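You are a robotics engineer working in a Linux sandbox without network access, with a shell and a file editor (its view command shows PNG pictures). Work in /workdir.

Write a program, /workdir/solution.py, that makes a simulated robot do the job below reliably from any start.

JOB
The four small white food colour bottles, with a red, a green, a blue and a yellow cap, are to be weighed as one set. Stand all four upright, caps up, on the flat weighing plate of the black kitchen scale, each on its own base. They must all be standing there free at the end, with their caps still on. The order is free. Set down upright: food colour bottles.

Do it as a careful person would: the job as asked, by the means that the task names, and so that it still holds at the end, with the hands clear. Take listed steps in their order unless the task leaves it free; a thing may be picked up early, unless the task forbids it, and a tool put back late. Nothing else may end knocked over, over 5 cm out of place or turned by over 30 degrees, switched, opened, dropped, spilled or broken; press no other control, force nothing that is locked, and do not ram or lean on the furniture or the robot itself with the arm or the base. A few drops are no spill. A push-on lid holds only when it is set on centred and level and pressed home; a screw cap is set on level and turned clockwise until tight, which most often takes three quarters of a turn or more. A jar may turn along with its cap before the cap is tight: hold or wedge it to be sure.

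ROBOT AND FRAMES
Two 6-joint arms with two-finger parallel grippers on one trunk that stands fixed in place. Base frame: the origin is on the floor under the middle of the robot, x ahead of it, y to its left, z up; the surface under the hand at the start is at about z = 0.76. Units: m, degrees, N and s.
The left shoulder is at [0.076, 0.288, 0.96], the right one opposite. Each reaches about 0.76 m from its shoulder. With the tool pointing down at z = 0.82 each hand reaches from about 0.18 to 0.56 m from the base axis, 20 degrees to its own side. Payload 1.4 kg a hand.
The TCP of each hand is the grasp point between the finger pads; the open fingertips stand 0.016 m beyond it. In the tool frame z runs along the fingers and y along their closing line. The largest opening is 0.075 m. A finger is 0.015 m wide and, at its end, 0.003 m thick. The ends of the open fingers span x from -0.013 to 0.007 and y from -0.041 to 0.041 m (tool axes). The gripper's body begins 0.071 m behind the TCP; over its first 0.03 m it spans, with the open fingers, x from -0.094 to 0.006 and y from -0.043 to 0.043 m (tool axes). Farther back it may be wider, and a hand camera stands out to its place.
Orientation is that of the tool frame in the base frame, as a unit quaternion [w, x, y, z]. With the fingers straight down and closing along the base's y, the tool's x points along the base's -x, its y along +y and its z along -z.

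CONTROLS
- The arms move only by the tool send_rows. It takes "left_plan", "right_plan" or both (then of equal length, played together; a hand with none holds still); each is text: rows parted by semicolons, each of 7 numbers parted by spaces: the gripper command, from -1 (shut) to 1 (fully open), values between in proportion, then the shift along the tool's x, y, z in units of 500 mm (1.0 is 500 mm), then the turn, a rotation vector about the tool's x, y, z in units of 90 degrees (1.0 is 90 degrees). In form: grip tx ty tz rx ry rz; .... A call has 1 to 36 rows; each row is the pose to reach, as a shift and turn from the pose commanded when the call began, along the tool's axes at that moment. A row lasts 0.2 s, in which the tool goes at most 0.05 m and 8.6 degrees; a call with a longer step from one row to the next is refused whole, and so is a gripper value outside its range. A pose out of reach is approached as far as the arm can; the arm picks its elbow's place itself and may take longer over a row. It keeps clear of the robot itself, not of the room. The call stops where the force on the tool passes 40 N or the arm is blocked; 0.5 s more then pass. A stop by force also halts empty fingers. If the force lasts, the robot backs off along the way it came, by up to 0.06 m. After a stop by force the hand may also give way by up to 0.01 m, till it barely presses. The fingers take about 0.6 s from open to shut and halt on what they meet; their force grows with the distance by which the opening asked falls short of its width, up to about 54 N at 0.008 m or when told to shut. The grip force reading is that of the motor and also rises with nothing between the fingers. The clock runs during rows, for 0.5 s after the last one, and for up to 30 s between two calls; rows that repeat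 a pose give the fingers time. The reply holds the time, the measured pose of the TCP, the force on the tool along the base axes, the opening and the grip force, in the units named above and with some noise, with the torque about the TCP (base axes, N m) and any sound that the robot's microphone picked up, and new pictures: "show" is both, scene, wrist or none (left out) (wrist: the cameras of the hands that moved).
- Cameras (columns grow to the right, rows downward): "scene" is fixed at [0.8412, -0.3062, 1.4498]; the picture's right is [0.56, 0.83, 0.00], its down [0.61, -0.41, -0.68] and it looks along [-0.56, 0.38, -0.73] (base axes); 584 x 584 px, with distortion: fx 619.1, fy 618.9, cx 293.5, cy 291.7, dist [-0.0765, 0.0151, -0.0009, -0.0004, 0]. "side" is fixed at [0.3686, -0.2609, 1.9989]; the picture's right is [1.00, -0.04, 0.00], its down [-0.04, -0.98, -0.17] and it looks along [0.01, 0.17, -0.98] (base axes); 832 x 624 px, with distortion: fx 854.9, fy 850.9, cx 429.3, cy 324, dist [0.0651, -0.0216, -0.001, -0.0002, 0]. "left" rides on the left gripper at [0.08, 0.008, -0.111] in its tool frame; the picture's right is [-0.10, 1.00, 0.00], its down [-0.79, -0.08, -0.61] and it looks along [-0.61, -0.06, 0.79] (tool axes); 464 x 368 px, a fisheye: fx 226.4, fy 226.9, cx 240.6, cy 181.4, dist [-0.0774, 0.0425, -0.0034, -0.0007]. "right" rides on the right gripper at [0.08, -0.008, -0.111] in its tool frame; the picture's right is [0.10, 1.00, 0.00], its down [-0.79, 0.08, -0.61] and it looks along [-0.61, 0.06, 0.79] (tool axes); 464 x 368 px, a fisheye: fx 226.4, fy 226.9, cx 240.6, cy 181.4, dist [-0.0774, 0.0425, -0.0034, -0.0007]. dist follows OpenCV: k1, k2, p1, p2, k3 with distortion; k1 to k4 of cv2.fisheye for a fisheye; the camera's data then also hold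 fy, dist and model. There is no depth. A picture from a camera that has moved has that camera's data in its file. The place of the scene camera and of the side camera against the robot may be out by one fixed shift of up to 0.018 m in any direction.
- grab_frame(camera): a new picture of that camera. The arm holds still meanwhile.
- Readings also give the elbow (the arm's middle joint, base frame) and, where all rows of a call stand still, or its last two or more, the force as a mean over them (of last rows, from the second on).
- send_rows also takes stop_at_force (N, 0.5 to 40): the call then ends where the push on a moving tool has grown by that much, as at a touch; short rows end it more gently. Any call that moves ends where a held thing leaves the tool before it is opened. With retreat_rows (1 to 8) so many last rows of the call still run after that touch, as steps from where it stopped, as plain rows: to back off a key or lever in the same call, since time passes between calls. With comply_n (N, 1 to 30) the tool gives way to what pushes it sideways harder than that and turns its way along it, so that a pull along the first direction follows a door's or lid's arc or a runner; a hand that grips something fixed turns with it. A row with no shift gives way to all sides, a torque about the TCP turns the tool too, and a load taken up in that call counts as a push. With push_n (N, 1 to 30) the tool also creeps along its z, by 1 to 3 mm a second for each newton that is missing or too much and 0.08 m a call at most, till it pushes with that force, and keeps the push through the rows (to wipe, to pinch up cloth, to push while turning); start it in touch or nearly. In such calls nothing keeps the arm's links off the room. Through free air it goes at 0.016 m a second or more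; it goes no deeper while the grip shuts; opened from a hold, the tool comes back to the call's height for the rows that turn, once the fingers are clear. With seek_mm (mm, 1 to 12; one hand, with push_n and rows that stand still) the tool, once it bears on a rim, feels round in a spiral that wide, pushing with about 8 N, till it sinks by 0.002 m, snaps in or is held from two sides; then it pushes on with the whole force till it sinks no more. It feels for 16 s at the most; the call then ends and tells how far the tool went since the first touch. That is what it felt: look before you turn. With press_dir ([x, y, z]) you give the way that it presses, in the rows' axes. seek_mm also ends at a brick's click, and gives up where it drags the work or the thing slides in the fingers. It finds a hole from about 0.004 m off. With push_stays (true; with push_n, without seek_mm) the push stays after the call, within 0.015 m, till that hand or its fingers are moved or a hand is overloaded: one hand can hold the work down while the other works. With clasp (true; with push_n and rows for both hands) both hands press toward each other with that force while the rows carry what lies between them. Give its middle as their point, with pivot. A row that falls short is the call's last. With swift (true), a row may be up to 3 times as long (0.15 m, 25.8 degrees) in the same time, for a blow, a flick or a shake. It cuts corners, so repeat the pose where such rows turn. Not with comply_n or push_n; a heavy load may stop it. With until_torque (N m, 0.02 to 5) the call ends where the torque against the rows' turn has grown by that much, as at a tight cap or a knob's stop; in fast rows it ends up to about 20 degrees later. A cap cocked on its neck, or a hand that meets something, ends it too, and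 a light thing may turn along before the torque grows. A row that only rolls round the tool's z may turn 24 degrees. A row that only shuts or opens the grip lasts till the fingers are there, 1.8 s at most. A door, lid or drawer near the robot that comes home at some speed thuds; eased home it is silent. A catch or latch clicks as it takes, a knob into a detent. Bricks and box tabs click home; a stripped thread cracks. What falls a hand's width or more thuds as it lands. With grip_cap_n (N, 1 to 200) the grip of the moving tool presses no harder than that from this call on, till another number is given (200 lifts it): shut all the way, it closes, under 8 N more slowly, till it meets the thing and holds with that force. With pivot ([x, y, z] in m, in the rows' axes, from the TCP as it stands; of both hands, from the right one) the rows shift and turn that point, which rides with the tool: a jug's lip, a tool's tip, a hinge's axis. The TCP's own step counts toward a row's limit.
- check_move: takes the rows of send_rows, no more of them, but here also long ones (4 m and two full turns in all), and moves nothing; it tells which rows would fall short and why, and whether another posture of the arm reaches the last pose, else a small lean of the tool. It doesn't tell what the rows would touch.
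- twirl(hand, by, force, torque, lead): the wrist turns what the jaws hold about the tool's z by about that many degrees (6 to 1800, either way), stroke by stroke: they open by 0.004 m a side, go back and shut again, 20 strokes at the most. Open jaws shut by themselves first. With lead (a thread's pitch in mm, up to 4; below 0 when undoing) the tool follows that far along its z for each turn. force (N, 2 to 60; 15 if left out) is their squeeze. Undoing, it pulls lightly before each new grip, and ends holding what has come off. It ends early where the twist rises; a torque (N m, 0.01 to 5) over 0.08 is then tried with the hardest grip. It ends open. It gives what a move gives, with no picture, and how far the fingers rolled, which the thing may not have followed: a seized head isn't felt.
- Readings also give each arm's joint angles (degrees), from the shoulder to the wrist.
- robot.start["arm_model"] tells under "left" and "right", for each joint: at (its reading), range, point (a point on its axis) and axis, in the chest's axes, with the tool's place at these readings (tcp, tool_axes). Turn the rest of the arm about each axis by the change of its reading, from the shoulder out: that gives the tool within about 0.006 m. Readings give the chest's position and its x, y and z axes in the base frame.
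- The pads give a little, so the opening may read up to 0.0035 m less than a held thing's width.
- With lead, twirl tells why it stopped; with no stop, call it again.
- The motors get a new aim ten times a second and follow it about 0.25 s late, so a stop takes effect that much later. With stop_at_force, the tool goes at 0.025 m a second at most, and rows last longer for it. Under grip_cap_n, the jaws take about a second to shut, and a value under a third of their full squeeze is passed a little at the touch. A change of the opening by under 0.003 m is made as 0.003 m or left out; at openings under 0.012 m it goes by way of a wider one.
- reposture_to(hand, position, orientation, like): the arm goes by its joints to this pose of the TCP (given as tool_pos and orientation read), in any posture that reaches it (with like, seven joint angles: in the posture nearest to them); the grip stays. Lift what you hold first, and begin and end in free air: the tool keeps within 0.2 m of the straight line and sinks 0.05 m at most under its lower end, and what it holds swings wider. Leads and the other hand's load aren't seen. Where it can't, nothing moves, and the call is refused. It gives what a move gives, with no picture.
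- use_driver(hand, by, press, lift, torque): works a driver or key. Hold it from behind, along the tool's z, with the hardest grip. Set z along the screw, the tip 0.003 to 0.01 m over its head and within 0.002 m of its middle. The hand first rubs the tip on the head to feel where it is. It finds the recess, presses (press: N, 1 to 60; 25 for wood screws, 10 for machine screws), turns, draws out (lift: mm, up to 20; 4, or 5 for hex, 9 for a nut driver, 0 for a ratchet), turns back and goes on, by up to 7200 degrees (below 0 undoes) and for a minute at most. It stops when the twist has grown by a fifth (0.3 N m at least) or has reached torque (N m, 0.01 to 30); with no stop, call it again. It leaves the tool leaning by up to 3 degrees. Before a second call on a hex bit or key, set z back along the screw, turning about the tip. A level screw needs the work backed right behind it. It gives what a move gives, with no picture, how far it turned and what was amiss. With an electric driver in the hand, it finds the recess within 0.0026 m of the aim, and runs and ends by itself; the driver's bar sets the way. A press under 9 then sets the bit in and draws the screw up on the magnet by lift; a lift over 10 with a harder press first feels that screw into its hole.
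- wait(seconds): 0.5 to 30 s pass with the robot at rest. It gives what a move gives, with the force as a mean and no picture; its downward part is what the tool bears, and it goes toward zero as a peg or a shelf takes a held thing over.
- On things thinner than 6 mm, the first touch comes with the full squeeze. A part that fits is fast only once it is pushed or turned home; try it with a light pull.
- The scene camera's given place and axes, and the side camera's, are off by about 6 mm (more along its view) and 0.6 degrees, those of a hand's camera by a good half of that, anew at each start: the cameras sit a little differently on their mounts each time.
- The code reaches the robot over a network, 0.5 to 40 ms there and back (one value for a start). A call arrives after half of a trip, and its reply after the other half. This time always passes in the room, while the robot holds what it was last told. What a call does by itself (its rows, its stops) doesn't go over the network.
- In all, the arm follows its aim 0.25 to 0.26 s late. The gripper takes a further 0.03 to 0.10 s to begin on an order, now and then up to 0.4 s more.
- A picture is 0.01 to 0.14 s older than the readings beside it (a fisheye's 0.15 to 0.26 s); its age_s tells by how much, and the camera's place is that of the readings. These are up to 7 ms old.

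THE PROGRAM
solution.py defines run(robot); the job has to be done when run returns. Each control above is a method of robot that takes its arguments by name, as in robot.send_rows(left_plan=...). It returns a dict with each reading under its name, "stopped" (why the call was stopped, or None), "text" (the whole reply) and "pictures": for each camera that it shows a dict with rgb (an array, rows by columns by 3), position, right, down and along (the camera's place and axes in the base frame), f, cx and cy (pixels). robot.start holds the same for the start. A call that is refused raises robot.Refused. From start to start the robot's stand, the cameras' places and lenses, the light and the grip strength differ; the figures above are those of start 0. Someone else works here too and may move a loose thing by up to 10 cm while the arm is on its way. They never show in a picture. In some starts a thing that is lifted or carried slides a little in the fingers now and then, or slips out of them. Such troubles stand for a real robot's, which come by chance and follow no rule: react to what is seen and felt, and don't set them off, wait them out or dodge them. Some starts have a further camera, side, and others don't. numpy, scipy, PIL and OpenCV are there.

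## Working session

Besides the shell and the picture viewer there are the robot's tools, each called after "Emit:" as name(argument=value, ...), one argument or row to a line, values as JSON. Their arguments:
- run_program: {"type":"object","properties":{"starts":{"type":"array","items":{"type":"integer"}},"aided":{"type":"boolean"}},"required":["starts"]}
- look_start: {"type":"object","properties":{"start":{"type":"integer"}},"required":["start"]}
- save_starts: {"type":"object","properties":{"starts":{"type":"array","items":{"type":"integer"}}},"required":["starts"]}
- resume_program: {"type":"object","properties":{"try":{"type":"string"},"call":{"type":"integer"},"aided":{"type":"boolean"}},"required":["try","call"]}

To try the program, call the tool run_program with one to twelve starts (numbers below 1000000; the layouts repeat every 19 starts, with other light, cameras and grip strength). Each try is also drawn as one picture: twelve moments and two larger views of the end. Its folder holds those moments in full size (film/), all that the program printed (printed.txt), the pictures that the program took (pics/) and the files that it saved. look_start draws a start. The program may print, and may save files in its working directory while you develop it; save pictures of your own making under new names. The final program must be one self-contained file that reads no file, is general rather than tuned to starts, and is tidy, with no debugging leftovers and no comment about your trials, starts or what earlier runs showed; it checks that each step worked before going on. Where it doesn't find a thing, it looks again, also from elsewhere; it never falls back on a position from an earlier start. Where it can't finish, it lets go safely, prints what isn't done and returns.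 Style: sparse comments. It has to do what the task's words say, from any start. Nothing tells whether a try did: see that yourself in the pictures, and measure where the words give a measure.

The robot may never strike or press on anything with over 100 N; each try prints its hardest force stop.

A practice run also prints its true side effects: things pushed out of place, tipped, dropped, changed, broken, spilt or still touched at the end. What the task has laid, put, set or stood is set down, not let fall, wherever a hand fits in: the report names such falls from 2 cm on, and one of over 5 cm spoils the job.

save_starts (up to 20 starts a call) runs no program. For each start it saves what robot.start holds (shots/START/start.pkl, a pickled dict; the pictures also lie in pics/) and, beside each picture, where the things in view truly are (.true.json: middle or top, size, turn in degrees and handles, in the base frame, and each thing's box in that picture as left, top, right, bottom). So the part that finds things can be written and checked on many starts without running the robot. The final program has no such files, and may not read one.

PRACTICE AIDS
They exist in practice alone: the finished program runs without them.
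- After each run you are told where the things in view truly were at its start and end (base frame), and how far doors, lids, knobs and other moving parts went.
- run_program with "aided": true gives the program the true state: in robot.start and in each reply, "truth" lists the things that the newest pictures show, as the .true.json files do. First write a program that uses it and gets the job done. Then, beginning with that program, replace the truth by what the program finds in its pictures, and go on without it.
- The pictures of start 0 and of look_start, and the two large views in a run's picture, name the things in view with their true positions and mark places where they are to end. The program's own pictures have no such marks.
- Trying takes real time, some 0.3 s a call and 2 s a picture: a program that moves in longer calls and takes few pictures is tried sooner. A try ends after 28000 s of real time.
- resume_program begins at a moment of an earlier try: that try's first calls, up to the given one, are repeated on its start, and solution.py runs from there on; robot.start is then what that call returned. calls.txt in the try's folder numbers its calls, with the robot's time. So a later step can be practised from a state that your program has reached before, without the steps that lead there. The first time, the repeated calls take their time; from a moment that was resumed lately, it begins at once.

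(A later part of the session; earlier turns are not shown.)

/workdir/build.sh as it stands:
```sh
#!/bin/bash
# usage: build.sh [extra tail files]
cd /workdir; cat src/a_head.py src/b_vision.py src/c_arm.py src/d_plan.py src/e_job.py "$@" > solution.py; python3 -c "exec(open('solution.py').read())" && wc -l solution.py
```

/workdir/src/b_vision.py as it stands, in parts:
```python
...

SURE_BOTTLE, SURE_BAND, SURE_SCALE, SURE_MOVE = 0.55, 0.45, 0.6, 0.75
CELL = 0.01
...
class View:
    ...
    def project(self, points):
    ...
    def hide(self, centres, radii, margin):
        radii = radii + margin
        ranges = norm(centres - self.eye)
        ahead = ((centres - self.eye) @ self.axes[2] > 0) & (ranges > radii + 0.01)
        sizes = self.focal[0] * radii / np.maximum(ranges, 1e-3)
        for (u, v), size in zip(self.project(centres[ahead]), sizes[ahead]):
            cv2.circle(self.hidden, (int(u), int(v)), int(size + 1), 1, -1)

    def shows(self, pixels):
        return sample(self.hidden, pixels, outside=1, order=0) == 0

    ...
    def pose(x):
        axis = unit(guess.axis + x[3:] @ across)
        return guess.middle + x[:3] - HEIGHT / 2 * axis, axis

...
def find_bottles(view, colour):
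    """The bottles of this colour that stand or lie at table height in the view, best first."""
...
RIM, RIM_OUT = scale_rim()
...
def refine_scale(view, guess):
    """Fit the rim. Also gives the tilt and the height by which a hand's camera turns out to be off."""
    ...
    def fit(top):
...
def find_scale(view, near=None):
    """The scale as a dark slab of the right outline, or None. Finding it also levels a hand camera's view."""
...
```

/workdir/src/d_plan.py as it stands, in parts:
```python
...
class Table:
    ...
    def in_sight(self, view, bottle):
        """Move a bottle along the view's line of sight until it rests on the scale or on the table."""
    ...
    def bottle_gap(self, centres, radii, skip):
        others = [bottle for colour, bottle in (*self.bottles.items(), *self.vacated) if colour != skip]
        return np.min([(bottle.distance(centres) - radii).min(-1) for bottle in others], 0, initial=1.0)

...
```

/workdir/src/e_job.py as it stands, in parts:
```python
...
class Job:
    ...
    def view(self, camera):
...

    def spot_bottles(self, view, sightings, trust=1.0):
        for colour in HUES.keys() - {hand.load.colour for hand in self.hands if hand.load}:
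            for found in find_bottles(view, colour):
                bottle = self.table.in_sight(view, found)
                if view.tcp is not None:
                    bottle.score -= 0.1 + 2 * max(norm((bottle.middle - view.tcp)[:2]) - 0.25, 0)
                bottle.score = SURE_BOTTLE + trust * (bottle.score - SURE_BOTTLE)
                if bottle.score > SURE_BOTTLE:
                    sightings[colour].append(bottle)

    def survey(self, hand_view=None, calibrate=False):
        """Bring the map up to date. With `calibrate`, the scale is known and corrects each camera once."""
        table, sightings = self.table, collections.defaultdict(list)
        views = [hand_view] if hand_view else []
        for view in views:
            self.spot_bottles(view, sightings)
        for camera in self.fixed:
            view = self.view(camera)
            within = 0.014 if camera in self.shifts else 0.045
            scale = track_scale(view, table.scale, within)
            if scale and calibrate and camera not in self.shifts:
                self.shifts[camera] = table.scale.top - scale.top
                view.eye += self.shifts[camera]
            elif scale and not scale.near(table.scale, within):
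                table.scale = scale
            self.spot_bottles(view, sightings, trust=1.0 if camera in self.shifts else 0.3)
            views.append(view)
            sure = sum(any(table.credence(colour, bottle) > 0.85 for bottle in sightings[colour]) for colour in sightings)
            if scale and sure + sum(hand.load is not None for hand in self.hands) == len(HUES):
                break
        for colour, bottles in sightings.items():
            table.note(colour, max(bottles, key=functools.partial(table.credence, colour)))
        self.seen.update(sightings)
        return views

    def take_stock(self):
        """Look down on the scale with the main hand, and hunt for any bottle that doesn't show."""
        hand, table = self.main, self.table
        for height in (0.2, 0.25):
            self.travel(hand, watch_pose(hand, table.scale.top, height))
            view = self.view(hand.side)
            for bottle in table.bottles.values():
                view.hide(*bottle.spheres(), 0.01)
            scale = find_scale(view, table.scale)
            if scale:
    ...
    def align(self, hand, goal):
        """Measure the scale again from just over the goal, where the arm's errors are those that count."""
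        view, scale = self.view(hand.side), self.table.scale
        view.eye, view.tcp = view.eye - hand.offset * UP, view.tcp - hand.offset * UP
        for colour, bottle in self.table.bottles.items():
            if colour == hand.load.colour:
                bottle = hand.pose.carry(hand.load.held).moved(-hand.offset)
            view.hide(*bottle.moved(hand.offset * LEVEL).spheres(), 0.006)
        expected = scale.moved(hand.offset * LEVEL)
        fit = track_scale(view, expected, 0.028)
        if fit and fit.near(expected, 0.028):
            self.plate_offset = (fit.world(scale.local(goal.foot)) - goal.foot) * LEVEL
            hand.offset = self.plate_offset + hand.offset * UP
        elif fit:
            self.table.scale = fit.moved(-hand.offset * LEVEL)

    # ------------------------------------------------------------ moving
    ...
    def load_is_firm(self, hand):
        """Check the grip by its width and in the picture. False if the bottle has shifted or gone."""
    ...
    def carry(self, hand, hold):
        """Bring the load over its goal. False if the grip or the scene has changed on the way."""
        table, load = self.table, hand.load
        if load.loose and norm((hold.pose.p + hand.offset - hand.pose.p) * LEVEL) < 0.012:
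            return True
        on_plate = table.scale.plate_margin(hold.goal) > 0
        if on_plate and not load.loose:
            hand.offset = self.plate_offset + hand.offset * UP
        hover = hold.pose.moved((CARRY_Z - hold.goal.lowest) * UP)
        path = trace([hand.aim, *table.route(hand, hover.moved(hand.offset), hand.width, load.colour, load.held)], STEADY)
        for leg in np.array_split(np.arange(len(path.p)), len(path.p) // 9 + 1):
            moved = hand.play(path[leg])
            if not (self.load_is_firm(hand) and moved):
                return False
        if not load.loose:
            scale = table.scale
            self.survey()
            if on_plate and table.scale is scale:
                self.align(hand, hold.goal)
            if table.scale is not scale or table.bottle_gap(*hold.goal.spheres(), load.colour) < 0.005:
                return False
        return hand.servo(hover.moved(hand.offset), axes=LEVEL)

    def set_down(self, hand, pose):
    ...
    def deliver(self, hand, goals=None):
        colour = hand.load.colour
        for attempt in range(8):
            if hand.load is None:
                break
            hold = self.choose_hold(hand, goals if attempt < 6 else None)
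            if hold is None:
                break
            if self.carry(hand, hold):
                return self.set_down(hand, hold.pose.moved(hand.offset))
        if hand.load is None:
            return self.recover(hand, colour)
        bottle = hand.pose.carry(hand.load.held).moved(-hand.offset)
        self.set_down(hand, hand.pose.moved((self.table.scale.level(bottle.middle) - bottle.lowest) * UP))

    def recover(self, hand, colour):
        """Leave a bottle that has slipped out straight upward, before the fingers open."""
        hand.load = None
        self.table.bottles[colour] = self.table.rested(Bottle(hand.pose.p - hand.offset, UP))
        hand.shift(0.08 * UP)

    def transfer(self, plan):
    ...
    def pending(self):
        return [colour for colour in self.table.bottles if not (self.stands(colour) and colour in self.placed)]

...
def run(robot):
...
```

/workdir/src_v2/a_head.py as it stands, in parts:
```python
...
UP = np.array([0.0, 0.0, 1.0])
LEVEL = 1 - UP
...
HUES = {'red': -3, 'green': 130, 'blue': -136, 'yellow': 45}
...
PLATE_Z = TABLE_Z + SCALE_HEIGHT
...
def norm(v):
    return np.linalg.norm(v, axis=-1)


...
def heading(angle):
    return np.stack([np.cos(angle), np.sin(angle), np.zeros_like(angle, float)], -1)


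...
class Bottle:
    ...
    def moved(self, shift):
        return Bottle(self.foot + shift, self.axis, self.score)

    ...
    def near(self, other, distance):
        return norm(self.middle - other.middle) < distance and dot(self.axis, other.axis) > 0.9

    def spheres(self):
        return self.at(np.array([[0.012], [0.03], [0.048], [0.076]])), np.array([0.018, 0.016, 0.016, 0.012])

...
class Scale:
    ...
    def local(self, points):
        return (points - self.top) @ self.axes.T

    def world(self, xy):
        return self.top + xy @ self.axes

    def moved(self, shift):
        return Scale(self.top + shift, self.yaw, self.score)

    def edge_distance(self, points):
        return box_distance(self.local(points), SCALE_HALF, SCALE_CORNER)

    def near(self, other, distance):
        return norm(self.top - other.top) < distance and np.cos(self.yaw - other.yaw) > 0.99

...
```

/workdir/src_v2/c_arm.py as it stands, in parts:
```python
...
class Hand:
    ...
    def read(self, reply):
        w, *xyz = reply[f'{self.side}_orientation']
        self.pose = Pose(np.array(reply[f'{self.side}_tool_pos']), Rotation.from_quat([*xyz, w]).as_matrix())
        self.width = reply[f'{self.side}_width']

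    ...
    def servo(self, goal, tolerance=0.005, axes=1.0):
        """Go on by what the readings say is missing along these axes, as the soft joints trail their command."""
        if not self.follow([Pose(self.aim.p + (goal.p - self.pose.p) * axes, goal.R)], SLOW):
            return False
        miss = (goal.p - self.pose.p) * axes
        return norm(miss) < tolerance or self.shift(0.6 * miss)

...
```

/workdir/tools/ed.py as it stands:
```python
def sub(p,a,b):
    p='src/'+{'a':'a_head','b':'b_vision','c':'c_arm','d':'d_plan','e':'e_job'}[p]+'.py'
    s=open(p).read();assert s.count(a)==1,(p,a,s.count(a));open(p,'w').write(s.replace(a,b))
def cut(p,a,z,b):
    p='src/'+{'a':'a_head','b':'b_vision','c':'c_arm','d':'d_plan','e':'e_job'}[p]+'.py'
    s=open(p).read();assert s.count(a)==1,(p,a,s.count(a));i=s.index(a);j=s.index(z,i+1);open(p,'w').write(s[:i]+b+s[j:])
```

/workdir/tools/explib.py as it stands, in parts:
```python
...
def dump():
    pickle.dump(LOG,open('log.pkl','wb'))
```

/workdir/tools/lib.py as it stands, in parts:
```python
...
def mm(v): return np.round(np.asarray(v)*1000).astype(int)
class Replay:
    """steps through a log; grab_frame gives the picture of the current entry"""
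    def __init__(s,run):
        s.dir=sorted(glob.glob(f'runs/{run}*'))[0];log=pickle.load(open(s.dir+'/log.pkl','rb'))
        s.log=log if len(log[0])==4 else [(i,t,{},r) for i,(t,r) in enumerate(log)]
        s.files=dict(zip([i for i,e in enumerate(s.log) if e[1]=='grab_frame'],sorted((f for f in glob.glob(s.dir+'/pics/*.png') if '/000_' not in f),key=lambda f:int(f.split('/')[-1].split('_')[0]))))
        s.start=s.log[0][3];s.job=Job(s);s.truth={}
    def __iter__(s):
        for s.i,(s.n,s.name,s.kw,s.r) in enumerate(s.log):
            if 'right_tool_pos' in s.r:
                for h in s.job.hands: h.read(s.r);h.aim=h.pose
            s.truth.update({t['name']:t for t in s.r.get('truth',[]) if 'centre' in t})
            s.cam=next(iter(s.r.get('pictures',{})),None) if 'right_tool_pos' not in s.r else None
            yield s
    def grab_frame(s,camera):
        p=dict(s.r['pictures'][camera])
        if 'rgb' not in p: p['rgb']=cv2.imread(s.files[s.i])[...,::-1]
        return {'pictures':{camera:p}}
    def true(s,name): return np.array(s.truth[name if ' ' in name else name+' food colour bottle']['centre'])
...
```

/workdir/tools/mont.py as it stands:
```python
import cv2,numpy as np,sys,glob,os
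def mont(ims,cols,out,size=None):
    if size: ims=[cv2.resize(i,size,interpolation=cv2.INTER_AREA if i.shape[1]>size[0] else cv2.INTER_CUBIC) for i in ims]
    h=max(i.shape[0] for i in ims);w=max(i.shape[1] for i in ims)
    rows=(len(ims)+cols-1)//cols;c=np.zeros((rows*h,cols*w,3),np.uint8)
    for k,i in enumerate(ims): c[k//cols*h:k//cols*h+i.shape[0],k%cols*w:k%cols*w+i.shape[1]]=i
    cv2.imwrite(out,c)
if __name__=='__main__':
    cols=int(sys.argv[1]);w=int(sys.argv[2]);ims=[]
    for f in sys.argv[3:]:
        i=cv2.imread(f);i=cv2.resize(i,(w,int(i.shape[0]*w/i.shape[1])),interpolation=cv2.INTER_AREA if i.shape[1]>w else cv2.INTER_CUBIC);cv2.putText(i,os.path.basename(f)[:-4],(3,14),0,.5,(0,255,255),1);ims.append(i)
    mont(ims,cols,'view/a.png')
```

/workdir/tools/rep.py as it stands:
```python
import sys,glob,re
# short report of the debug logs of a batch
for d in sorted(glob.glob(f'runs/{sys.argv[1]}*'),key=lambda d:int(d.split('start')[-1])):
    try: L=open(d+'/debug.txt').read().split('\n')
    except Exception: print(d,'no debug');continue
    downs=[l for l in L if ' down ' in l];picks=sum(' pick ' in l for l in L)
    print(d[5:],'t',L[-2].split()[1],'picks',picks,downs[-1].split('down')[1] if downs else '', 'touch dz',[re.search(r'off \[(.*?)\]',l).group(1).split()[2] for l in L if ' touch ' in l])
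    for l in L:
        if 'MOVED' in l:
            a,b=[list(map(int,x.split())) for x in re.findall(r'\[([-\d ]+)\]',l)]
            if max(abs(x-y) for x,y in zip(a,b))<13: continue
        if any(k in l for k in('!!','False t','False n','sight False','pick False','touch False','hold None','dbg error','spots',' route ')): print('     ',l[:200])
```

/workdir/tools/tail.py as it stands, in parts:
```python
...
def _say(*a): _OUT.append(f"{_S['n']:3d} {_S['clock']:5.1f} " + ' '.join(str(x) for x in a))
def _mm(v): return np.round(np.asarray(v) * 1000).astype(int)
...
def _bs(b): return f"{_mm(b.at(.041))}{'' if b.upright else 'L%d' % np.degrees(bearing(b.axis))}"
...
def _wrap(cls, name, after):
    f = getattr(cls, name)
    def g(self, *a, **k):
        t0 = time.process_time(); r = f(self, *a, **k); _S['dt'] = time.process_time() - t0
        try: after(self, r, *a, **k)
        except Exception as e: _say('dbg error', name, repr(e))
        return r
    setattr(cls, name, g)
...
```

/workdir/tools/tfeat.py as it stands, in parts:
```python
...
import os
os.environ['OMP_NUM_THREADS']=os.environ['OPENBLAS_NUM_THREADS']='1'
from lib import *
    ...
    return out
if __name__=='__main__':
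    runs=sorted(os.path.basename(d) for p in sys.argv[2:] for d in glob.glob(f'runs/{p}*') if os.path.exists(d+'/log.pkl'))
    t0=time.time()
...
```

```bash
cd /workdir && cat > /tmp/e2.py <<'EOF'
exec(open('tools/ed.py').read())
cut('e','    def spot_bottles(','    def survey(','''    def spot_bottles(self, view, sightings, rough=False):
        """Add what the view shows. A rough view counts for little, and can't tell a small move from its own error."""
        for colour in HUES.keys() - {hand.load.colour for hand in self.hands if hand.load}:
            known = self.table.bottles.get(colour)
            for found in find_bottles(view, colour):
                bottle = self.table.in_sight(view, found)
                if view.tcp is not None:
                    bottle.score -= 0.1 + 2 * max(norm((bottle.middle - view.tcp)[:2]) - 0.25, 0)
                if rough:
                    place = known if known and bottle.near(known, 0.035) else bottle
                    bottle = Bottle(place.foot, place.axis, SURE_BOTTLE + 0.3 * (bottle.score - SURE_BOTTLE))
                if bottle.score > SURE_BOTTLE:
                    sightings[colour].append(bottle)

''')
sub('e',"trust=1.0 if camera in self.shifts else 0.3)","rough=camera not in self.shifts)")
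sub('e','''    def take_stock(self):
''','''    def scene_changed(self):
        scale, moves = self.table.scale, len(self.table.vacated)
        self.survey()
        return self.table.scale is not scale or len(self.table.vacated) > moves

    def take_stock(self):
''')
sub('e','''            if not (self.load_is_firm(hand) and moved):
                return False
        if not load.loose:
            scale = table.scale
            self.survey()
            if on_plate and table.scale is scale:
                self.align(hand, hold.goal)
            if table.scale is not scale or table.bottle_gap(*hold.goal.spheres(), load.colour) < 0.005:
                return False
        return hand.servo(hover.moved(hand.offset), axes=LEVEL)
''','''            if not (self.load_is_firm(hand) and moved) or (not load.loose and self.scene_changed()):
                return False
        if on_plate and not load.loose and not self.align(hand, hold.goal):
            return False
        return hand.servo(hover.moved(hand.offset), axes=LEVEL)
''')
sub('e','''        """Measure the scale again from just over the goal, where the arm's errors are those that count."""
''','''        """Measure the scale from just over the goal, where the arm's errors count. False if it has been moved."""
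''')
sub('e','''        if fit and fit.near(expected, 0.028):
            self.plate_offset = (fit.world(scale.local(goal.foot)) - goal.foot) * LEVEL
            hand.offset = self.plate_offset + hand.offset * UP
        elif fit:
            self.table.scale = fit.moved(-hand.offset * LEVEL)
''','''        if fit and not fit.near(expected, 0.028):
            self.table.scale = fit.moved(-hand.offset * LEVEL)
            return False
        if fit:
            self.plate_offset = (fit.world(scale.local(goal.foot)) - goal.foot) * LEVEL
            hand.offset = self.plate_offset + hand.offset * UP
        return True
''')
sub('e','''        if hand.load is None:
            self.recover(hand, colour)
        else:
            self.deliver(hand, transfer.goals)
''','''        if hand.load is None:
            return self.recover(hand, colour)
        if not hand.load.loose:
            self.survey()
        self.deliver(hand, transfer.goals)
''')
EOF
python3 /tmp/e2.py && cat > tools/pre_map.py <<'EOF'


# ======== TEST HOOK: make the map wrong, as if a thing had been moved after the last look
_H = {'n': 0}
_nt, _pk = Job.next_transfer, Job.pick
def _rng(j): return _H.setdefault('rng', np.random.default_rng(int(abs(j.robot.start['right_contact_force'][0] * 1000 + j.robot.start['right_tool_pos'][0] * 1e4))))
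def _scale_off(j):
    rng, t = _rng(j), j.table
    for _ in range(200):
        d = rng.uniform(.03, .1) * heading(rng.uniform(0, 7)); new = Scale(t.scale.top + d, t.scale.yaw + rng.uniform(-.15, .15))
        on = [c for c in t.bottles if t.scale.edge_distance(t.bottles[c].foot) < 0]
        if all(new.edge_distance(b.foot) > .04 for c, b in t.bottles.items() if c not in on) and not on:
            t.scale = new; _say('HOOK scale off by', _mm(d)); return
def _next(j):
    rng, t = _rng(j), j.table; _H['n'] += 1
    if _H['n'] in (1, 2, 4) and j.pending():
        c = max(j.pending(), key=lambda c: t.bottles[c].foot[0])
        for _ in range(200):
            d = rng.uniform(.03, .1) * heading(rng.uniform(0, 7)); b = t.bottles[c].moved(d)
            if t.scale.edge_distance(b.foot) > .03 and t.bottle_gap(*b.spheres(), c) > .04 and b.foot[0] < .64:
                t.vacated = [(c + '_', t.bottles[c])]
                t.bottles[c] = b; _say('HOOK', c, 'off by', _mm(d)); break
    r = _nt(j)
    return r
_ap = Job.approach
def _approach(j, transfer):
    sv = j.survey
    def survey(*a, **k):
        j.table.vacated = [v for v in j.table.vacated if not v[0].endswith('_')]
        return sv(*a, **k)
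    j.survey = survey
    try: return _ap(j, transfer)
    finally: del j.survey
_ch = Job.choose_hold
def _choose(j, h, g):
    if not _H.get('scale'): _H['scale'] = 1; _scale_off(j)
    return _ch(j, h, g)
Job.next_transfer, Job.approach, Job.choose_hold = _next, _approach, _choose
EOF
cat >> tools/tail.py <<'EOF'
_wrap(Job, 'scene_changed', lambda j, r: r and _say('  !! CHANGED', [(c, _bs(b), _bs(j.table.bottles[c])) for c, b in j.table.vacated if c in j.table.bottles]))
EOF
./build.sh tools/tail.py tools/pre_map.py
```

```text
1548 solution.py
```

Emit:
run_program(
  starts=[117,1,2,3,4,5],
  aided=true,
)

```text
start 117: the program ran to its end; ended at 205 s after 197 calls; force stops 0; side effects: none; picture: runs/018_start117/film.png
truly, at the start (base frame, m): red food colour bottle middle [0.36, 0.04, 0.801], turned -90.0 degrees; kitchen scale pan top [0.468, -0.16, 0.778], turned -90.0 degrees; green food colour bottle middle [0.49, 0.08, 0.801], turned -90.0 degrees; blue food colour bottle middle [0.63, 0.04, 0.801], turned -90.0 degrees; yellow food colour bottle middle [0.63, -0.07, 0.801], turned -90.0 degrees; kitchen scale tare button middle [0.364, -0.215, 0.779], slid to -0.0 (shut 0.0, open 0.002); lid middle [0.36, 0.04, 0.838], turned -90.0 degrees; kitchen scale middle [0.45, -0.16, 0.769], turned -90.0 degrees; lid middle [0.49, 0.08, 0.838], turned -90.0 degrees; lid middle [0.63, -0.07, 0.838], turned -90.0 degrees; lid middle [0.63, 0.04, 0.838], turned -90.0 degrees; sponge middle [0.71, -0.22, 0.776]
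truly, at the end (base frame, m): red food colour bottle middle [0.435, -0.124, 0.819], turned -98.0 degrees; kitchen scale pan top [0.468, -0.16, 0.778], turned -90.0 degrees; green food colour bottle middle [0.437, -0.194, 0.819], turned -102.0 degrees; blue food colour bottle middle [0.502, -0.194, 0.819], turned -95.0 degrees; yellow food colour bottle middle [0.508, -0.118, 0.819], turned -97.0 degrees; lid middle [0.437, -0.194, 0.856], turned -102.0 degrees; kitchen scale tare button middle [0.364, -0.215, 0.779], slid to -0.0 (shut 0.0, open 0.002); lid middle [0.435, -0.124, 0.856], turned -98.0 degrees; lid middle [0.502, -0.194, 0.856], turned -95.0 degrees; kitchen scale middle [0.45, -0.16, 0.769], turned -90.0 degrees; lid middle [0.508, -0.118, 0.856], turned -97.0 degrees
truly, parts that move: kitchen scale tare button slides from 0 (shut) to 2 (open) mm: -0 at the start, -0 to -0 on the way, -0 at the end; dial turns from 0 (shut) to 355 (open) degrees: 0 at the start, 0 to 0 on the way, 0 at the end; white mixer planetary hub turns from 0 (shut) to 360 (open) degrees: -0 at the start, -0 to -0 on the way, -0 at the end
Done: all four bottles stand on the weighing plate.

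start 1: the program ran to its end; ended at 238 s after 222 calls; force stops 0; side effects: none; picture: runs/018_start1/film.png
truly, at the start (base frame, m): red food colour bottle middle [0.26, -0.01, 0.801], turned -90.0 degrees; kitchen scale pan top [0.368, -0.21, 0.778], turned -90.0 degrees; green food colour bottle middle [0.39, 0.03, 0.801], turned -90.0 degrees; blue food colour bottle middle [0.53, -0.01, 0.801], turned -90.0 degrees; yellow food colour bottle middle [0.53, -0.12, 0.801], turned -90.0 degrees; lid middle [0.26, -0.01, 0.838], turned -90.0 degrees; kitchen scale middle [0.35, -0.21, 0.769], turned -90.0 degrees; kitchen scale tare button middle [0.264, -0.265, 0.779], slid to -0.0 (shut 0.0, open 0.002); lid middle [0.39, 0.03, 0.838], turned -90.0 degrees; lid middle [0.53, -0.12, 0.838], turned -90.0 degrees; lid middle [0.53, -0.01, 0.838], turned -90.0 degrees; sponge middle [0.61, -0.27, 0.776]; dial middle [0.699, -0.105, 0.808], turned to 0.0 degrees (shut 0.0, open 355.0); kitchen timer middle [0.699, -0.105, 0.777], turned -90.0 degrees
truly, at the end (base frame, m): red food colour bottle middle [0.33, -0.18, 0.819], turned -91.0 degrees; kitchen scale pan top [0.368, -0.21, 0.778], turned -90.0 degrees; green food colour bottle middle [0.342, -0.246, 0.819], turned -103.0 degrees; blue food colour bottle middle [0.407, -0.175, 0.819], turned -99.0 degrees; yellow food colour bottle middle [0.406, -0.243, 0.819], turned -89.0 degrees; lid middle [0.342, -0.246, 0.856], turned -103.0 degrees; lid middle [0.33, -0.18, 0.856], turned -91.0 degrees; lid middle [0.406, -0.243, 0.856], turned -89.0 degrees; kitchen scale tare button middle [0.264, -0.265, 0.779], slid to -0.0 (shut 0.0, open 0.002); lid middle [0.407, -0.175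, 0.856], turned -99.0 degrees; kitchen scale middle [0.35, -0.21, 0.769], turned -90.0 degrees; clamshell lid middle [0.484, 0.625, 1.026], turned to 180.0 degrees (shut 0.0, open 180.0); paper gift bag middle [0.49, 0.631, 0.894]; piping template sheet middle [0.507, 0.634, 0.897], its own corners [[0.472, 0.717, 0.76], [0.539, 0.55, 0.76], [0.531, 0.547, 1.036], [0.464, 0.714, 1.036]], 15% lying open; sponge middle [0.61, -0.27, 0.776]
truly, parts that move: kitchen scale tare button slides from 0 (shut) to 2 (open) mm: -0 at the start, -0 to -0 on the way, -0 at the end; dial turns from 0 (shut) to 355 (open) degrees: 0 at the start, 0 to 0 on the way, 0 at the end; clamshell lid turns from 0 (shut) to 180 (open) degrees: 180 at the start, 180 to 180 on the way, 180 at the end; white mixer planetary hub turns from 0 (shut) to 360 (open) degrees: -0 at the start, -0 to -0 on the way, -0 at the end; white mixer whisk turns from 0 (shut) to 360 (open) degrees: 0 at the start, 0 to 0 on the way, 0 at the end
Done: all four bottles stand on the weighing plate.

start 2: the program ran to its end; ended at 202 s after 189 calls; force stops 0; side effects: none; picture: runs/018_start2/film.png
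truly, at the start (base frame, m): red food colour bottle middle [0.31, 0.04, 0.801], turned -90.0 degrees; kitchen scale pan top [0.418, -0.16, 0.778], turned -90.0 degrees; green food colour bottle middle [0.44, 0.08, 0.801], turned -90.0 degrees; blue food colour bottle middle [0.58, 0.04, 0.801], turned -90.0 degrees; yellow food colour bottle middle [0.58, -0.07, 0.801], turned -90.0 degrees; lid middle [0.31, 0.04, 0.838], turned -90.0 degrees; lid middle [0.44, 0.08, 0.838], turned -90.0 degrees; kitchen scale tare button middle [0.314, -0.215, 0.779], slid to -0.0 (shut 0.0, open 0.002); kitchen scale middle [0.4, -0.16, 0.769], turned -90.0 degrees; lid middle [0.58, 0.04, 0.838], turned -90.0 degrees; lid middle [0.58, -0.07, 0.838], turned -90.0 degrees; sponge middle [0.66, -0.22, 0.776]; dial middle [0.749, -0.055, 0.808], turned to 0.0 degrees (shut 0.0, open 355.0)
truly, at the end (base frame, m): red food colour bottle middle [0.38, -0.129, 0.819], turned -85.0 degrees; kitchen scale pan top [0.418, -0.16, 0.778], turned -90.0 degrees; green food colour bottle middle [0.388, -0.196, 0.819], turned -88.0 degrees; blue food colour bottle middle [0.458, -0.122, 0.819], turned -129.0 degrees; yellow food colour bottle middle [0.453, -0.193, 0.819], turned -84.0 degrees; lid middle [0.388, -0.196, 0.856], turned -88.0 degrees; kitchen scale tare button middle [0.314, -0.215, 0.779], slid to -0.0 (shut 0.0, open 0.002); lid middle [0.38, -0.129, 0.856], turned -85.0 degrees; lid middle [0.453, -0.193, 0.856], turned -84.0 degrees; kitchen scale middle [0.4, -0.16, 0.769], turned -90.0 degrees; lid middle [0.458, -0.122, 0.856], turned -129.0 degrees; clamshell lid middle [0.534, 0.675, 1.026], turned to 180.0 degrees (shut 0.0, open 180.0)
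truly, parts that move: kitchen scale tare button slides from 0 (shut) to 2 (open) mm: -0 at the start, -0 to -0 on the way, -0 at the end; dial turns from 0 (shut) to 355 (open) degrees: 0 at the start, 0 to 0 on the way, 0 at the end; clamshell lid turns from 0 (shut) to 180 (open) degrees: 180 at the start, 180 to 180 on the way, 180 at the end; white mixer planetary hub turns from 0 (shut) to 360 (open) degrees: -0 at the start, -0 to -0 on the way, -0 at the end; white mixer whisk turns from 0 (shut) to 360 (open) degrees: 0 at the start, 0 to 0 on the way, 0 at the end
Done: all four bottles stand on the weighing plate.

start 3: the program ran to its end; ended at 208 s after 197 calls; force stops 0; side effects: none; picture: runs/018_start3/film.png
truly, at the start (base frame, m): red food colour bottle middle [0.36, 0.04, 0.801], turned -90.0 degrees; kitchen scale pan top [0.468, -0.16, 0.778], turned -90.0 degrees; green food colour bottle middle [0.49, 0.08, 0.801], turned -90.0 degrees; blue food colour bottle middle [0.63, 0.04, 0.801], turned -90.0 degrees; yellow food colour bottle middle [0.63, -0.07, 0.801], turned -90.0 degrees; lid middle [0.36, 0.04, 0.838], turned -90.0 degrees; lid middle [0.49, 0.08, 0.838], turned -90.0 degrees; kitchen scale tare button middle [0.364, -0.215, 0.779], slid to -0.0 (shut 0.0, open 0.002); kitchen scale middle [0.45, -0.16, 0.769], turned -90.0 degrees; lid middle [0.63, 0.04, 0.838], turned -90.0 degrees; lid middle [0.63, -0.07, 0.838], turned -90.0 degrees
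truly, at the end (base frame, m): red food colour bottle middle [0.437, -0.196, 0.819], turned -94.0 degrees; kitchen scale pan top [0.468, -0.16, 0.778], turned -90.0 degrees; green food colour bottle middle [0.502, -0.125, 0.819], turned -81.0 degrees; blue food colour bottle middle [0.438, -0.122, 0.819], turned -127.0 degrees; yellow food colour bottle middle [0.507, -0.196, 0.819], turned -94.0 degrees; lid middle [0.437, -0.196, 0.856], turned -94.0 degrees; kitchen scale tare button middle [0.364, -0.215, 0.779], slid to -0.0 (shut 0.0, open 0.002); lid middle [0.438, -0.122, 0.856], turned -127.0 degrees; lid middle [0.507, -0.196, 0.856], turned -94.0 degrees; kitchen scale middle [0.45, -0.16, 0.769], turned -90.0 degrees; lid middle [0.502, -0.125, 0.856], turned -81.0 degrees
truly, parts that move: kitchen scale tare button slides from 0 (shut) to 2 (open) mm: -0 at the start, -0 to -0 on the way, -0 at the end; dial turns from 0 (shut) to 355 (open) degrees: 0 at the start, 0 to 0 on the way, 0 at the end; white mixer planetary hub turns from 0 (shut) to 360 (open) degrees: -0 at the start, -0 to -0 on the way, -0 at the end; white mixer head turns from 0 (shut) to 52 (open) degrees: -0 at the start, -0 to -0 on the way, -0 at the end
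Done: all four bottles stand on the weighing plate.

start 4: the program ran to its end; ended at 176 s after 169 calls; force stops 0; side effects: none; picture: runs/018_start4/film.png
truly, at the start (base frame, m): red food colour bottle middle [0.26, -0.01, 0.801], turned -90.0 degrees; kitchen scale pan top [0.368, -0.21, 0.778], turned -90.0 degrees; green food colour bottle middle [0.39, 0.03, 0.801], turned -90.0 degrees; blue food colour bottle middle [0.53, -0.01, 0.801], turned -90.0 degrees; yellow food colour bottle middle [0.53, -0.12, 0.801], turned -90.0 degrees; lid middle [0.26, -0.01, 0.838], turned -90.0 degrees; lid middle [0.39, 0.03, 0.838], turned -90.0 degrees; kitchen scale tare button middle [0.264, -0.265, 0.779], slid to -0.0 (shut 0.0, open 0.002); kitchen scale middle [0.35, -0.21, 0.769], turned -90.0 degrees; lid middle [0.53, -0.01, 0.838], turned -90.0 degrees; lid middle [0.53, -0.12, 0.838], turned -90.0 degrees; sponge middle [0.61, -0.27, 0.776]
truly, at the end (base frame, m): red food colour bottle middle [0.328, -0.176, 0.819], turned -93.0 degrees; kitchen scale pan top [0.368, -0.21, 0.778], turned -90.0 degrees; green food colour bottle middle [0.407, -0.178, 0.819], turned -87.0 degrees; blue food colour bottle middle [0.336, -0.247, 0.819], turned -97.0 degrees; yellow food colour bottle middle [0.4, -0.246, 0.819], turned -100.0 degrees; lid middle [0.336, -0.247, 0.856], turned -97.0 degrees; lid middle [0.328, -0.176, 0.856], turned -93.0 degrees; lid middle [0.4, -0.246, 0.856], turned -100.0 degrees; kitchen scale tare button middle [0.264, -0.265, 0.779], slid to -0.0 (shut 0.0, open 0.002); lid middle [0.407, -0.178, 0.856], turned -87.0 degrees; kitchen scale middle [0.35, -0.21, 0.769], turned -90.0 degrees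; clamshell lid middle [0.484, 0.625, 1.026], turned to 180.0 degrees (shut 0.0, open 180.0); paper gift bag middle [0.49, 0.631, 0.894]; piping template sheet middle [0.507, 0.634, 0.897], its own corners [[0.472, 0.717, 0.76], [0.539, 0.55, 0.76], [0.531, 0.547, 1.036], [0.464, 0.714, 1.036]], 15% lying open; sponge middle [0.61, -0.27, 0.776]
truly, parts that move: kitchen scale tare button slides from 0 (shut) to 2 (open) mm: -0 at the start, -0 to -0 on the way, -0 at the end; clamshell lid turns from 0 (shut) to 180 (open) degrees: 180 at the start, 180 to 180 on the way, 180 at the end; dial turns from 0 (shut) to 355 (open) degrees: 0 at the start, 0 to 0 on the way, 0 at the end; white mixer planetary hub turns from 0 (shut) to 360 (open) degrees: -0 at the start, -0 to -0 on the way, -0 at the end; white mixer whisk turns from 0 (shut) to 360 (open) degrees: 0 at the start, 0 to 0 on the way, 0 at the end
Done: all four bottles stand on the weighing plate.

start 5: the program ran to its end; ended at 241 s after 218 calls; force stops 0; side effects: none; picture: runs/018_start5/film.png
truly, at the start (base frame, m): red food colour bottle middle [0.31, 0.04, 0.801], turned -90.0 degrees; kitchen scale pan top [0.418, -0.16, 0.778], turned -90.0 degrees; green food colour bottle middle [0.44, 0.08, 0.801], turned -90.0 degrees; blue food colour bottle middle [0.58, 0.04, 0.801], turned -90.0 degrees; yellow food colour bottle middle [0.58, -0.07, 0.801], turned -90.0 degrees; lid middle [0.31, 0.04, 0.838], turned -90.0 degrees; lid middle [0.44, 0.08, 0.838], turned -90.0 degrees; kitchen scale tare button middle [0.314, -0.215, 0.779], slid to -0.0 (shut 0.0, open 0.002); kitchen scale middle [0.4, -0.16, 0.769], turned -90.0 degrees; lid middle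 [0.58, 0.04, 0.838], turned -90.0 degrees; lid middle [0.58, -0.07, 0.838], turned -90.0 degrees; sponge middle [0.66, -0.22, 0.776]
truly, at the end (base frame, m): red food colour bottle middle [0.39, -0.127, 0.819], turned -92.0 degrees; kitchen scale pan top [0.418, -0.16, 0.778], turned -90.0 degrees; green food colour bottle middle [0.455, -0.132, 0.819], turned -67.0 degrees; blue food colour bottle middle [0.387, -0.199, 0.819], turned -96.0 degrees; yellow food colour bottle middle [0.453, -0.196, 0.819], turned -84.0 degrees; lid middle [0.387, -0.199, 0.856], turned -96.0 degrees; kitchen scale tare button middle [0.314, -0.215, 0.779], slid to -0.0 (shut 0.0, open 0.002); lid middle [0.453, -0.196, 0.856], turned -84.0 degrees; lid middle [0.39, -0.127, 0.856], turned -92.0 degrees; lid middle [0.455, -0.132, 0.856], turned -67.0 degrees; kitchen scale middle [0.4, -0.16, 0.769], turned -90.0 degrees; clamshell lid middle [0.534, 0.675, 1.026], turned to 180.0 degrees (shut 0.0, open 180.0)
truly, parts that move: kitchen scale tare button slides from 0 (shut) to 2 (open) mm: -0 at the start, -0 to -0 on the way, -0 at the end; clamshell lid turns from 0 (shut) to 180 (open) degrees: 180 at the start, 180 to 180 on the way, 180 at the end; dial turns from 0 (shut) to 355 (open) degrees: 0 at the start, 0 to 0 on the way, 0 at the end; white mixer planetary hub turns from 0 (shut) to 360 (open) degrees: -0 at the start, -0 to -0 on the way, -0 at the end; white mixer head turns from 0 (shut) to 52 (open) degrees: -0 at the start, -0 to -0 on the way, -0 at the end
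Done: all four bottles stand on the weighing plate.
```

```bash
cd /workdir && python3 tools/rep.py 018 | grep -v ' route ' ; grep -h HOOK runs/018_*/debug.txt | cut -c1-80 | head -30
```

```text
018_start1 t 238.3 picks 6  {'b': [39, 35, 0], 'y': [38, -33, 0], 'r': [-38, 30, 0], 'g': [-26, -36, 0]} touch dz ['0', '-4', '-3', '-1', '-1', '-3']
       24  28.5   !! SCALE fixed [58 46] s0.79 1
       24  28.5   !! CHANGED [('yellow', '[ 570 -164  801]', '[ 537 -117  801]')]
       67  72.7  firm False t28 h34 err[5 8 7] true z/tilt [841   3] w0.03 loose=False fit[4 0 7]
       99 106.5  firm False t19 h47 err[ 0 22  4] true z/tilt [825   3] w0.0303 loose=True fit[ 6  0 18]
      131 142.2  firm False t19 h38 err[-2 19 17] true z/tilt [823   3] w0.0303 loose=False fit[3 0 8]
      135 146.2  firm False t19 h47 err[ 2 15  6] true z/tilt [836   2] w0.0303 loose=True fit[ 5  0 16]
018_start2 t 202.1 picks 5  {'b': [40, 38, 0], 'y': [35, -33, 0], 'r': [-38, 31, 0], 'g': [-30, -36, 0]} touch dz ['-2', '0', '-1', '-1', '-1']
       29  32.2   !! NOALIGN
018_start3 t 208.1 picks 5  {'g': [34, 35, 0], 'r': [-31, -36, 0], 'y': [39, -36, 0], 'b': [-30, 38, 0]} touch dz ['-1', '-3', '-3', '-3', '-5']
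       21  25.5   !! SCALE fixed [29 91] s0.87 0
       21  25.5   !! CHANGED [('blue', '[609  85 801]', '[627  27 801]')]
       40  43.5 plan blue left 4.37 t35 h33 w0.075 spots [634 103 801] 0.4s
       48  54.0 plan blue left 1.10 t42 h33 w0.075 spots [627  27 801] 2.4s
018_start4 t 175.8 picks 4  {'r': [-40, 34, 0], 'y': [32, -36, 0], 'b': [-32, -37, 0], 'g': [39, 32, 0]} touch dz ['-2', '-3', '-3', '-3']
       28  33.3   !! SCALE fixed [69 61] s0.94 0
       28  33.3   !! CHANGED [('blue', '[530  36 801]', '[543 -12 801]')]
018_start5 t 241.3 picks 6  {'g': [37, 28, 0], 'r': [-28, 33, 0], 'y': [35, -36, 0], 'b': [-31, -39, 0]} touch dz ['-2', '-4', '-3', '-1', '-1', '-1']
       23  26.8   !! SCALE fixed [ 45 -53] s0.94 0
       24  26.8   !! CHANGED [('blue', '[560 105 801]', '[579  40 801]')]
      110 115.3   !! NOALIGN
      141 153.3  firm False t27 h51 err[-5 13  6] true z/tilt [820   2] w0.0304 loose=True fit[11  0 22]
      171 188.6  firm False t27 h55 err[-2  8  6] true z/tilt [821   2] w0.0304 loose=True fit[12  0 23]
018_start117 t 204.5 picks 5  {'y': [40, 42, 0], 'r': [-33, 36, 0], 'g': [-31, -34, 0], 'b': [34, -34, 0]} touch dz ['-3', '1', '2', '-4', '-2']
       24  26.2   !! SCALE fixed [  2 -75] s0.80 0
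       24  26.2   !! CHANGED [('yellow', '[575 -65 801]', '[634 -82 801]')]
       27  29.4   !! SCALE fixed [ 8 12] s0.87 0
       27  29.4   !! CHANGED [('yellow', '[575 -65 801]', '[634 -82 801]')]
       61  67.4  firm False t43 h52 err[-4 -3  4] true z/tilt [815   5] w0.0305 loose=True fit[12  0 13]
  6   7.0 HOOK yellow off by [ 33 -47   0]
 21  25.9 HOOK scale off by [-59 -39   0]
 43  46.1 HOOK blue off by [-25  28   0]
116 123.8 HOOK green off by [39 28  0]
  6   7.4 HOOK yellow off by [-58  17   0]
 20  23.2 HOOK scale off by [-10  64   0]
 46  48.6 HOOK yellow off by [-22  93   0]
113 121.5 HOOK green off by [67 14  0]
  6   7.0 HOOK blue off by [-43   8   0]
 20  23.5 HOOK scale off by [-32 -32   0]
 44  49.1 HOOK blue off by [48  1  0]
113 122.1 HOOK green off by [ 39 -11   0]
  6   7.3 HOOK blue off by [-18  57   0]
 18  22.7 HOOK scale off by [-36 -85   0]
 40  43.5 HOOK blue off by [ 8 76  0]
122 130.2 HOOK red off by [40 22  0]
  7   7.4 HOOK blue off by [-4 54  0]
 21  25.2 HOOK scale off by [-69 -60   0]
 47  51.7 HOOK blue off by [ 79 -24   0]
128 135.4 HOOK red off by [-77 -16   0]
  6   7.0 HOOK blue off by [-19  65   0]
 20  23.7 HOOK scale off by [-45  53   0]
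 45  47.2 HOOK blue off by [ 19 -50   0]
127 134.3 HOOK red off by [-62  53   0]
```

```bash
cd /workdir && grep -v ' firm True' runs/018_start2/debug.txt | cut -c1-200 | head -50
```

```text
  6   7.0 stock scale [ 7 -5] 1 s0.95 {'scene': [16, 1]} r[ 9 -5]s1.00 g[10 -6]s1.00 b[ 9 -7]s0.99 y[ 9 -6]s0.88
  6   7.0 HOOK blue off by [-43   8   0]
  6   7.0 plan yellow right 0.03 t27 h33 w0.075 slots [589 -76 801] 0.1s
 10  10.8  sight True yellow offset [-9  1 -5] err [ 0 -5 -5] [589 -76 801] s0.80
 10  10.8 plan yellow right 0.01 t27 h33 w0.075 slots [589 -76 801] 2.4s
 12  15.0  sight True yellow offset [-5  3 -5] err [ 3 -3 -5] [589 -76 801] s1.00
 15  20.6  pick True t27 h30 err[ 4 -3 -6] true z/tilt [802   0] w0.0308 loose=False fit[-1 -1 -2]
 20  23.5 HOOK scale off by [-32 -32   0]
 20  23.5  hold 0.04 [ 427 -234  819]
 29  32.2   !! NOALIGN
 29  32.2  align [ 0  0 -5] None
 38  42.8  touch True off [ 6  1 -2] dz [-5.2 -3.3 -4.1 -4.6 -3.6 -0.4  0.1] t27 h30 err[ 2  0 -8] true z/tilt [820   1] w0.0306 loose=False fit[-1  0 -2]
 41  47.2  down {'y': [14, -72, 0]}
 44  49.1 stock scale [ 6 -3] 1 s0.91 {'scene': [16, 1]} r[ 9 -5]s1.00 g[10 -6]s1.00 b[ 9 -7]s0.99 y[ 8 -5]s0.98m-18
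 44  49.1 HOOK blue off by [48  1  0]
 44  49.1 plan yellow right 0.00 t18 h33 w0.075 slots [ 440 -237  819] 0.1s
 47  52.1  sight True yellow offset [-9  1 -5] err [-1 -4 -5] [ 440 -237  819] s0.82
 47  52.1 plan yellow right 0.00 t18 h33 w0.075 slots [ 440 -237  819] 0.9s
 49  54.7  sight True yellow offset [-6  4 -4] err [ 1 -1 -4] [ 440 -237  819] s0.84
 52  60.1  pick True t19 h31 err[ 1 -1 -4] true z/tilt [819   0] w0.0306 loose=False fit[ 0  0 -1]
 57  62.4  hold 0.04 [ 460 -197  819]
 61  65.8  align [-5  0 -4] [-5  1] s0.81
 70  74.9  touch True off [-1  2  0] dz [-2.4 -2.3 -3.3 -3.2 -1.4 -0.3  0. ] t19 h31 err[ 2 -1 -6] true z/tilt [820   1] w0.0306 loose=False fit[ 0  1 -1]
 73  79.3  down {'y': [35, -33, 0]}
 76  81.2 stock scale [ 6 -3] 1 s0.91 {'scene': [16, 1]} r[ 9 -5]s1.00 g[10 -6]s1.00 b[ 9 -7]s0.99 y[ 8 -6]s1.00m18
 76  81.2 plan blue right 0.19 t42 h33 w0.075 slots [589  33 801] 0.2s
 80  85.5  sight True blue offset [-7  3 -7] err [ 2 -4 -7] [589  33 801] s0.94
 80  85.5 plan blue right 0.19 t42 h33 w0.075 slots [589  33 801] 2.4s
 82  89.6  sight True blue offset [-4  5 -6] err [ 5 -2 -6] [589  33 801] s1.00
 85  95.0  pick True t42 h35 err[ 5 -1 -7] true z/tilt [802   0] w0.0306 loose=False fit[-1  0 -1]
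 90  98.0  hold 0.46 [ 458 -127  819]
 98 106.1  align [-3 -5 -6] [ 2 -3] s0.70
107 115.0  touch True off [ 7  3 -1] dz [-4.9 -1.7 -4.8 -4.7 -3.5 -0.4  0.1] t42 h35 err[ 5 -4 -9] true z/tilt [820   2] w0.0306 loose=False fit[-1  0 -1]
110 119.4  down {'b': [40, 38, 0], 'y': [35, -33, 0]}
113 122.1 stock scale [ 6 -3] 1 s0.91 {'scene': [16, 1]} r[ 9 -5]s1.00 g[10 -6]s1.00 b[ 9 -6]s1.00m11 y[ 8 -6]s1.00m18
113 122.1 HOOK green off by [ 39 -11   0]
113 122.1 plan green right 0.46 t27 h40 w0.075 slots [489  62 801] 0.2s
116 126.2  sight True green offset [-8 -4 -3] err [  2 -10  -3] [450  74 801] s0.79
119 128.8  sight True green offset [-8 -1 -4] err [ 2 -7 -4] [450  74 801] s0.82
119 128.8 plan green right 0.01 t27 h33 w0.075 slots [450  74 801] 1.3s
121 131.2  sight True green offset [-6  2 -4] err [ 4 -5 -4] [450  74 801] s1.00
125 137.3  pick True t28 h33 err[ 4 -5 -5] true z/tilt [802   0] w0.0301 loose=False fit[-1  0 -2]
130 140.2  hold 0.11 [ 390 -198  819]
138 149.4  align [-4  1 -4] [-1  5] s0.70
147 158.5  touch True off [ 3  1 -1] dz [-5.  -3.8 -4.  -3.7 -2.4 -0.4  0.2] t28 h33 err[ 2 -1 -6] true z/tilt [820   2] w0.0301 loose=False fit[-1  0 -2]
150 162.9  down {'b': [40, 38, 0], 'y': [35, -33, 0], 'g': [-30, -36, 0]}
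153 165.2 stock scale [ 6 -3] 1 s0.91 {'scene': [16, 1]} r[ 9 -5]s1.00 g[ 9 -5]s1.00m20 b[ 8 -6]s1.00m11 y[ 8 -6]s1.00m18
153 165.2 plan red right 0.18 t18 h33 w0.075 slots [319  35 801] 0.2s
156 168.7  sight True red offset [-6 -3 -4] err [ 3 -8 -4] [319  35 801] s0.86
156 168.7 plan red right 0.18 t18 h33 w0.075 slots [319  35 801] 0.7s
```

```bash
cd /workdir && cat > tools/tscale.py <<'EOF'
"""scale tracking on pictures taken with a load in the hand: expected place right and wrong"""
import os
os.environ['OMP_NUM_THREADS']=os.environ['OPENBLAS_NUM_THREADS']='1'
from lib import *
import multiprocessing as mp,copy
def one(run):
    R=Replay(run);out=[];rng=np.random.default_rng(len(run)+int(run.split('start')[1]));base={}
    for s in R:
        if not(s.cam and s.name=='grab_frame') or 'kitchen scale' not in s.truth: continue
        true=Scale(s.true('kitchen scale')*LEVEL+PLATE_Z*UP,0.0)
        hand=next((h for h in R.job.hands if h.side==s.cam),None);holding=[h for h in R.job.hands if h.width<.045]
        if not hand and s.cam not in base:
            f=find_scale(R.job.view(s.cam),true)
            if f and f.score>.85: base[s.cam]=f.top-true.top
        if not holding or (not hand and s.cam not in base): continue
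        over=true.edge_distance(holding[0].pose.p)
        if hand and (over>-.02 or s.log[s.i-1][1]!='grab_frame'): continue
        true=true.moved(0 if hand else base[s.cam])
        def view():
            v=R.job.view(s.cam)
            if hand:
                for c in HUES:
                    v.hide(*Bottle(s.true(c)-.041*UP,UP).spheres(),.006)
            return v
        for d in (0,rng.uniform(.03,.06),rng.uniform(.06,.1)):
            known=true.moved(d*heading(rng.uniform(0,7)))
            stay=refine_scale(view(),known)[0]
            g=globals();keep=g['SURE_SCALE'];g['SURE_SCALE']=0
            far=find_scale(view(),known);g['SURE_SCALE']=keep
            v=view();px=v.project(true.world(RIM))
            e=lambda f:None if f is None else (round(float(f.score),2),int(mm(norm(f.top-true.top))),int(mm(norm(f.top-known.top))),int(np.degrees(np.arcsin(np.sin(f.yaw)))))
            out.append((run,s.n,s.cam,round(d,3),round(float(over),3),round(float(v.shows(px).mean()),2),e(stay),e(far)))
    return out
if __name__=='__main__':
    runs=sorted(os.path.basename(d) for p in sys.argv[2:] for d in glob.glob(f'runs/{p}*') if os.path.exists(d+'/log.pkl'))
    t0=time.time()
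    with mp.Pool(2) as p: res=sum(p.map(one,runs,1),[])
    pickle.dump(res,open(f'/tmp/scale_{sys.argv[1]}.pkl','wb'));print(len(res),time.time()-t0)
EOF
timeout 570 python3 tools/tscale.py a 018 011_start2 && cat > /tmp/t3.py <<'EOF'
import pickle,numpy as np,sys,collections
res=pickle.load(open(f'/tmp/scale_{sys.argv[1]}.pkl','rb'))
q=lambda a:np.percentile(a,[0,5,25,50,75,95,100]).round(2) if len(a) else None
for cam in('scene','side','right'):
  for moved in(False,True):
    S=[r for r in res if r[2]==cam and (r[3]>0)==moved];tol=25 if cam=='right' else 12
    print(cam,'moved' if moved else 'in place',len(S),'shown',q([r[5] for r in S]))
    print('    stay ok ',len(A:=[r[6][0] for r in S if r[6][1]<tol]),q(A));print('    stay bad',len(A:=[r[6][0] for r in S if r[6][1]>=tol]),q(A))
    print('    far ok  ',len(A:=[r[7][0] for r in S if r[7] and r[7][1]<tol]),q(A));print('    far bad ',len(A:=[r[7][0] for r in S if r[7] and r[7][1]>=tol]),q(A),'none',sum(r[7] is None for r in S))
EOF
python3 /tmp/t3.py a
```

```text
630 88.46630787849426
scene in place 117 shown [0.05 0.39 0.59 0.74 0.85 1.   1.  ]
    stay ok  117 [0.22 0.61 0.74 0.8  0.88 0.99 1.  ]
    stay bad 0 None
    far ok   105 [0.61 0.68 0.77 0.82 0.9  0.99 1.  ]
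    far bad  7 [0.6  0.61 0.62 0.65 0.66 0.68 0.69] none 5
scene moved 234 shown [0.05 0.39 0.59 0.74 0.85 1.   1.  ]
    stay ok  21 [0.43 0.51 0.65 0.74 0.8  0.91 0.94]
    stay bad 213 [0.   0.   0.09 0.24 0.38 0.52 0.74]
    far ok   206 [0.6  0.69 0.76 0.82 0.9  0.99 1.  ]
    far bad  18 [0.6  0.6  0.63 0.65 0.68 0.69 0.72] none 10
side in place 33 shown [0.22 0.24 0.43 0.58 0.77 1.   1.  ]
    stay ok  33 [0.52 0.57 0.74 0.85 0.93 1.   1.  ]
    stay bad 0 None
    far ok   26 [0.61 0.75 0.83 0.85 0.95 1.   1.  ]
    far bad  0 None none 7
side moved 66 shown [0.22 0.23 0.43 0.58 0.77 1.   1.  ]
    stay ok  3 [0.55 0.56 0.6  0.65 0.82 0.96 1.  ]
    stay bad 63 [0.   0.   0.02 0.08 0.31 0.43 0.51]
    far ok   52 [0.61 0.74 0.82 0.85 0.96 1.   1.  ]
    far bad  0 None none 14
right in place 60 shown [0.15 0.36 0.42 0.49 0.53 0.73 0.74]
    stay ok  60 [0.46 0.68 0.72 0.75 0.79 0.89 0.91]
    stay bad 0 None
    far ok   48 [0.66 0.7  0.74 0.77 0.8  0.89 0.91]
    far bad  7 [0.61 0.61 0.61 0.62 0.64 0.74 0.78] none 5
right moved 120 shown [0.15 0.36 0.42 0.49 0.53 0.73 0.74]
    stay ok  58 [0.46 0.55 0.7  0.74 0.79 0.89 0.91]
    stay bad 62 [0.   0.05 0.17 0.33 0.5  0.57 0.78]
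    far ok   96 [0.66 0.7  0.74 0.77 0.8  0.89 0.91]
    far bad  11 [0.6  0.6  0.62 0.63 0.65 0.78 0.78] none 13
```

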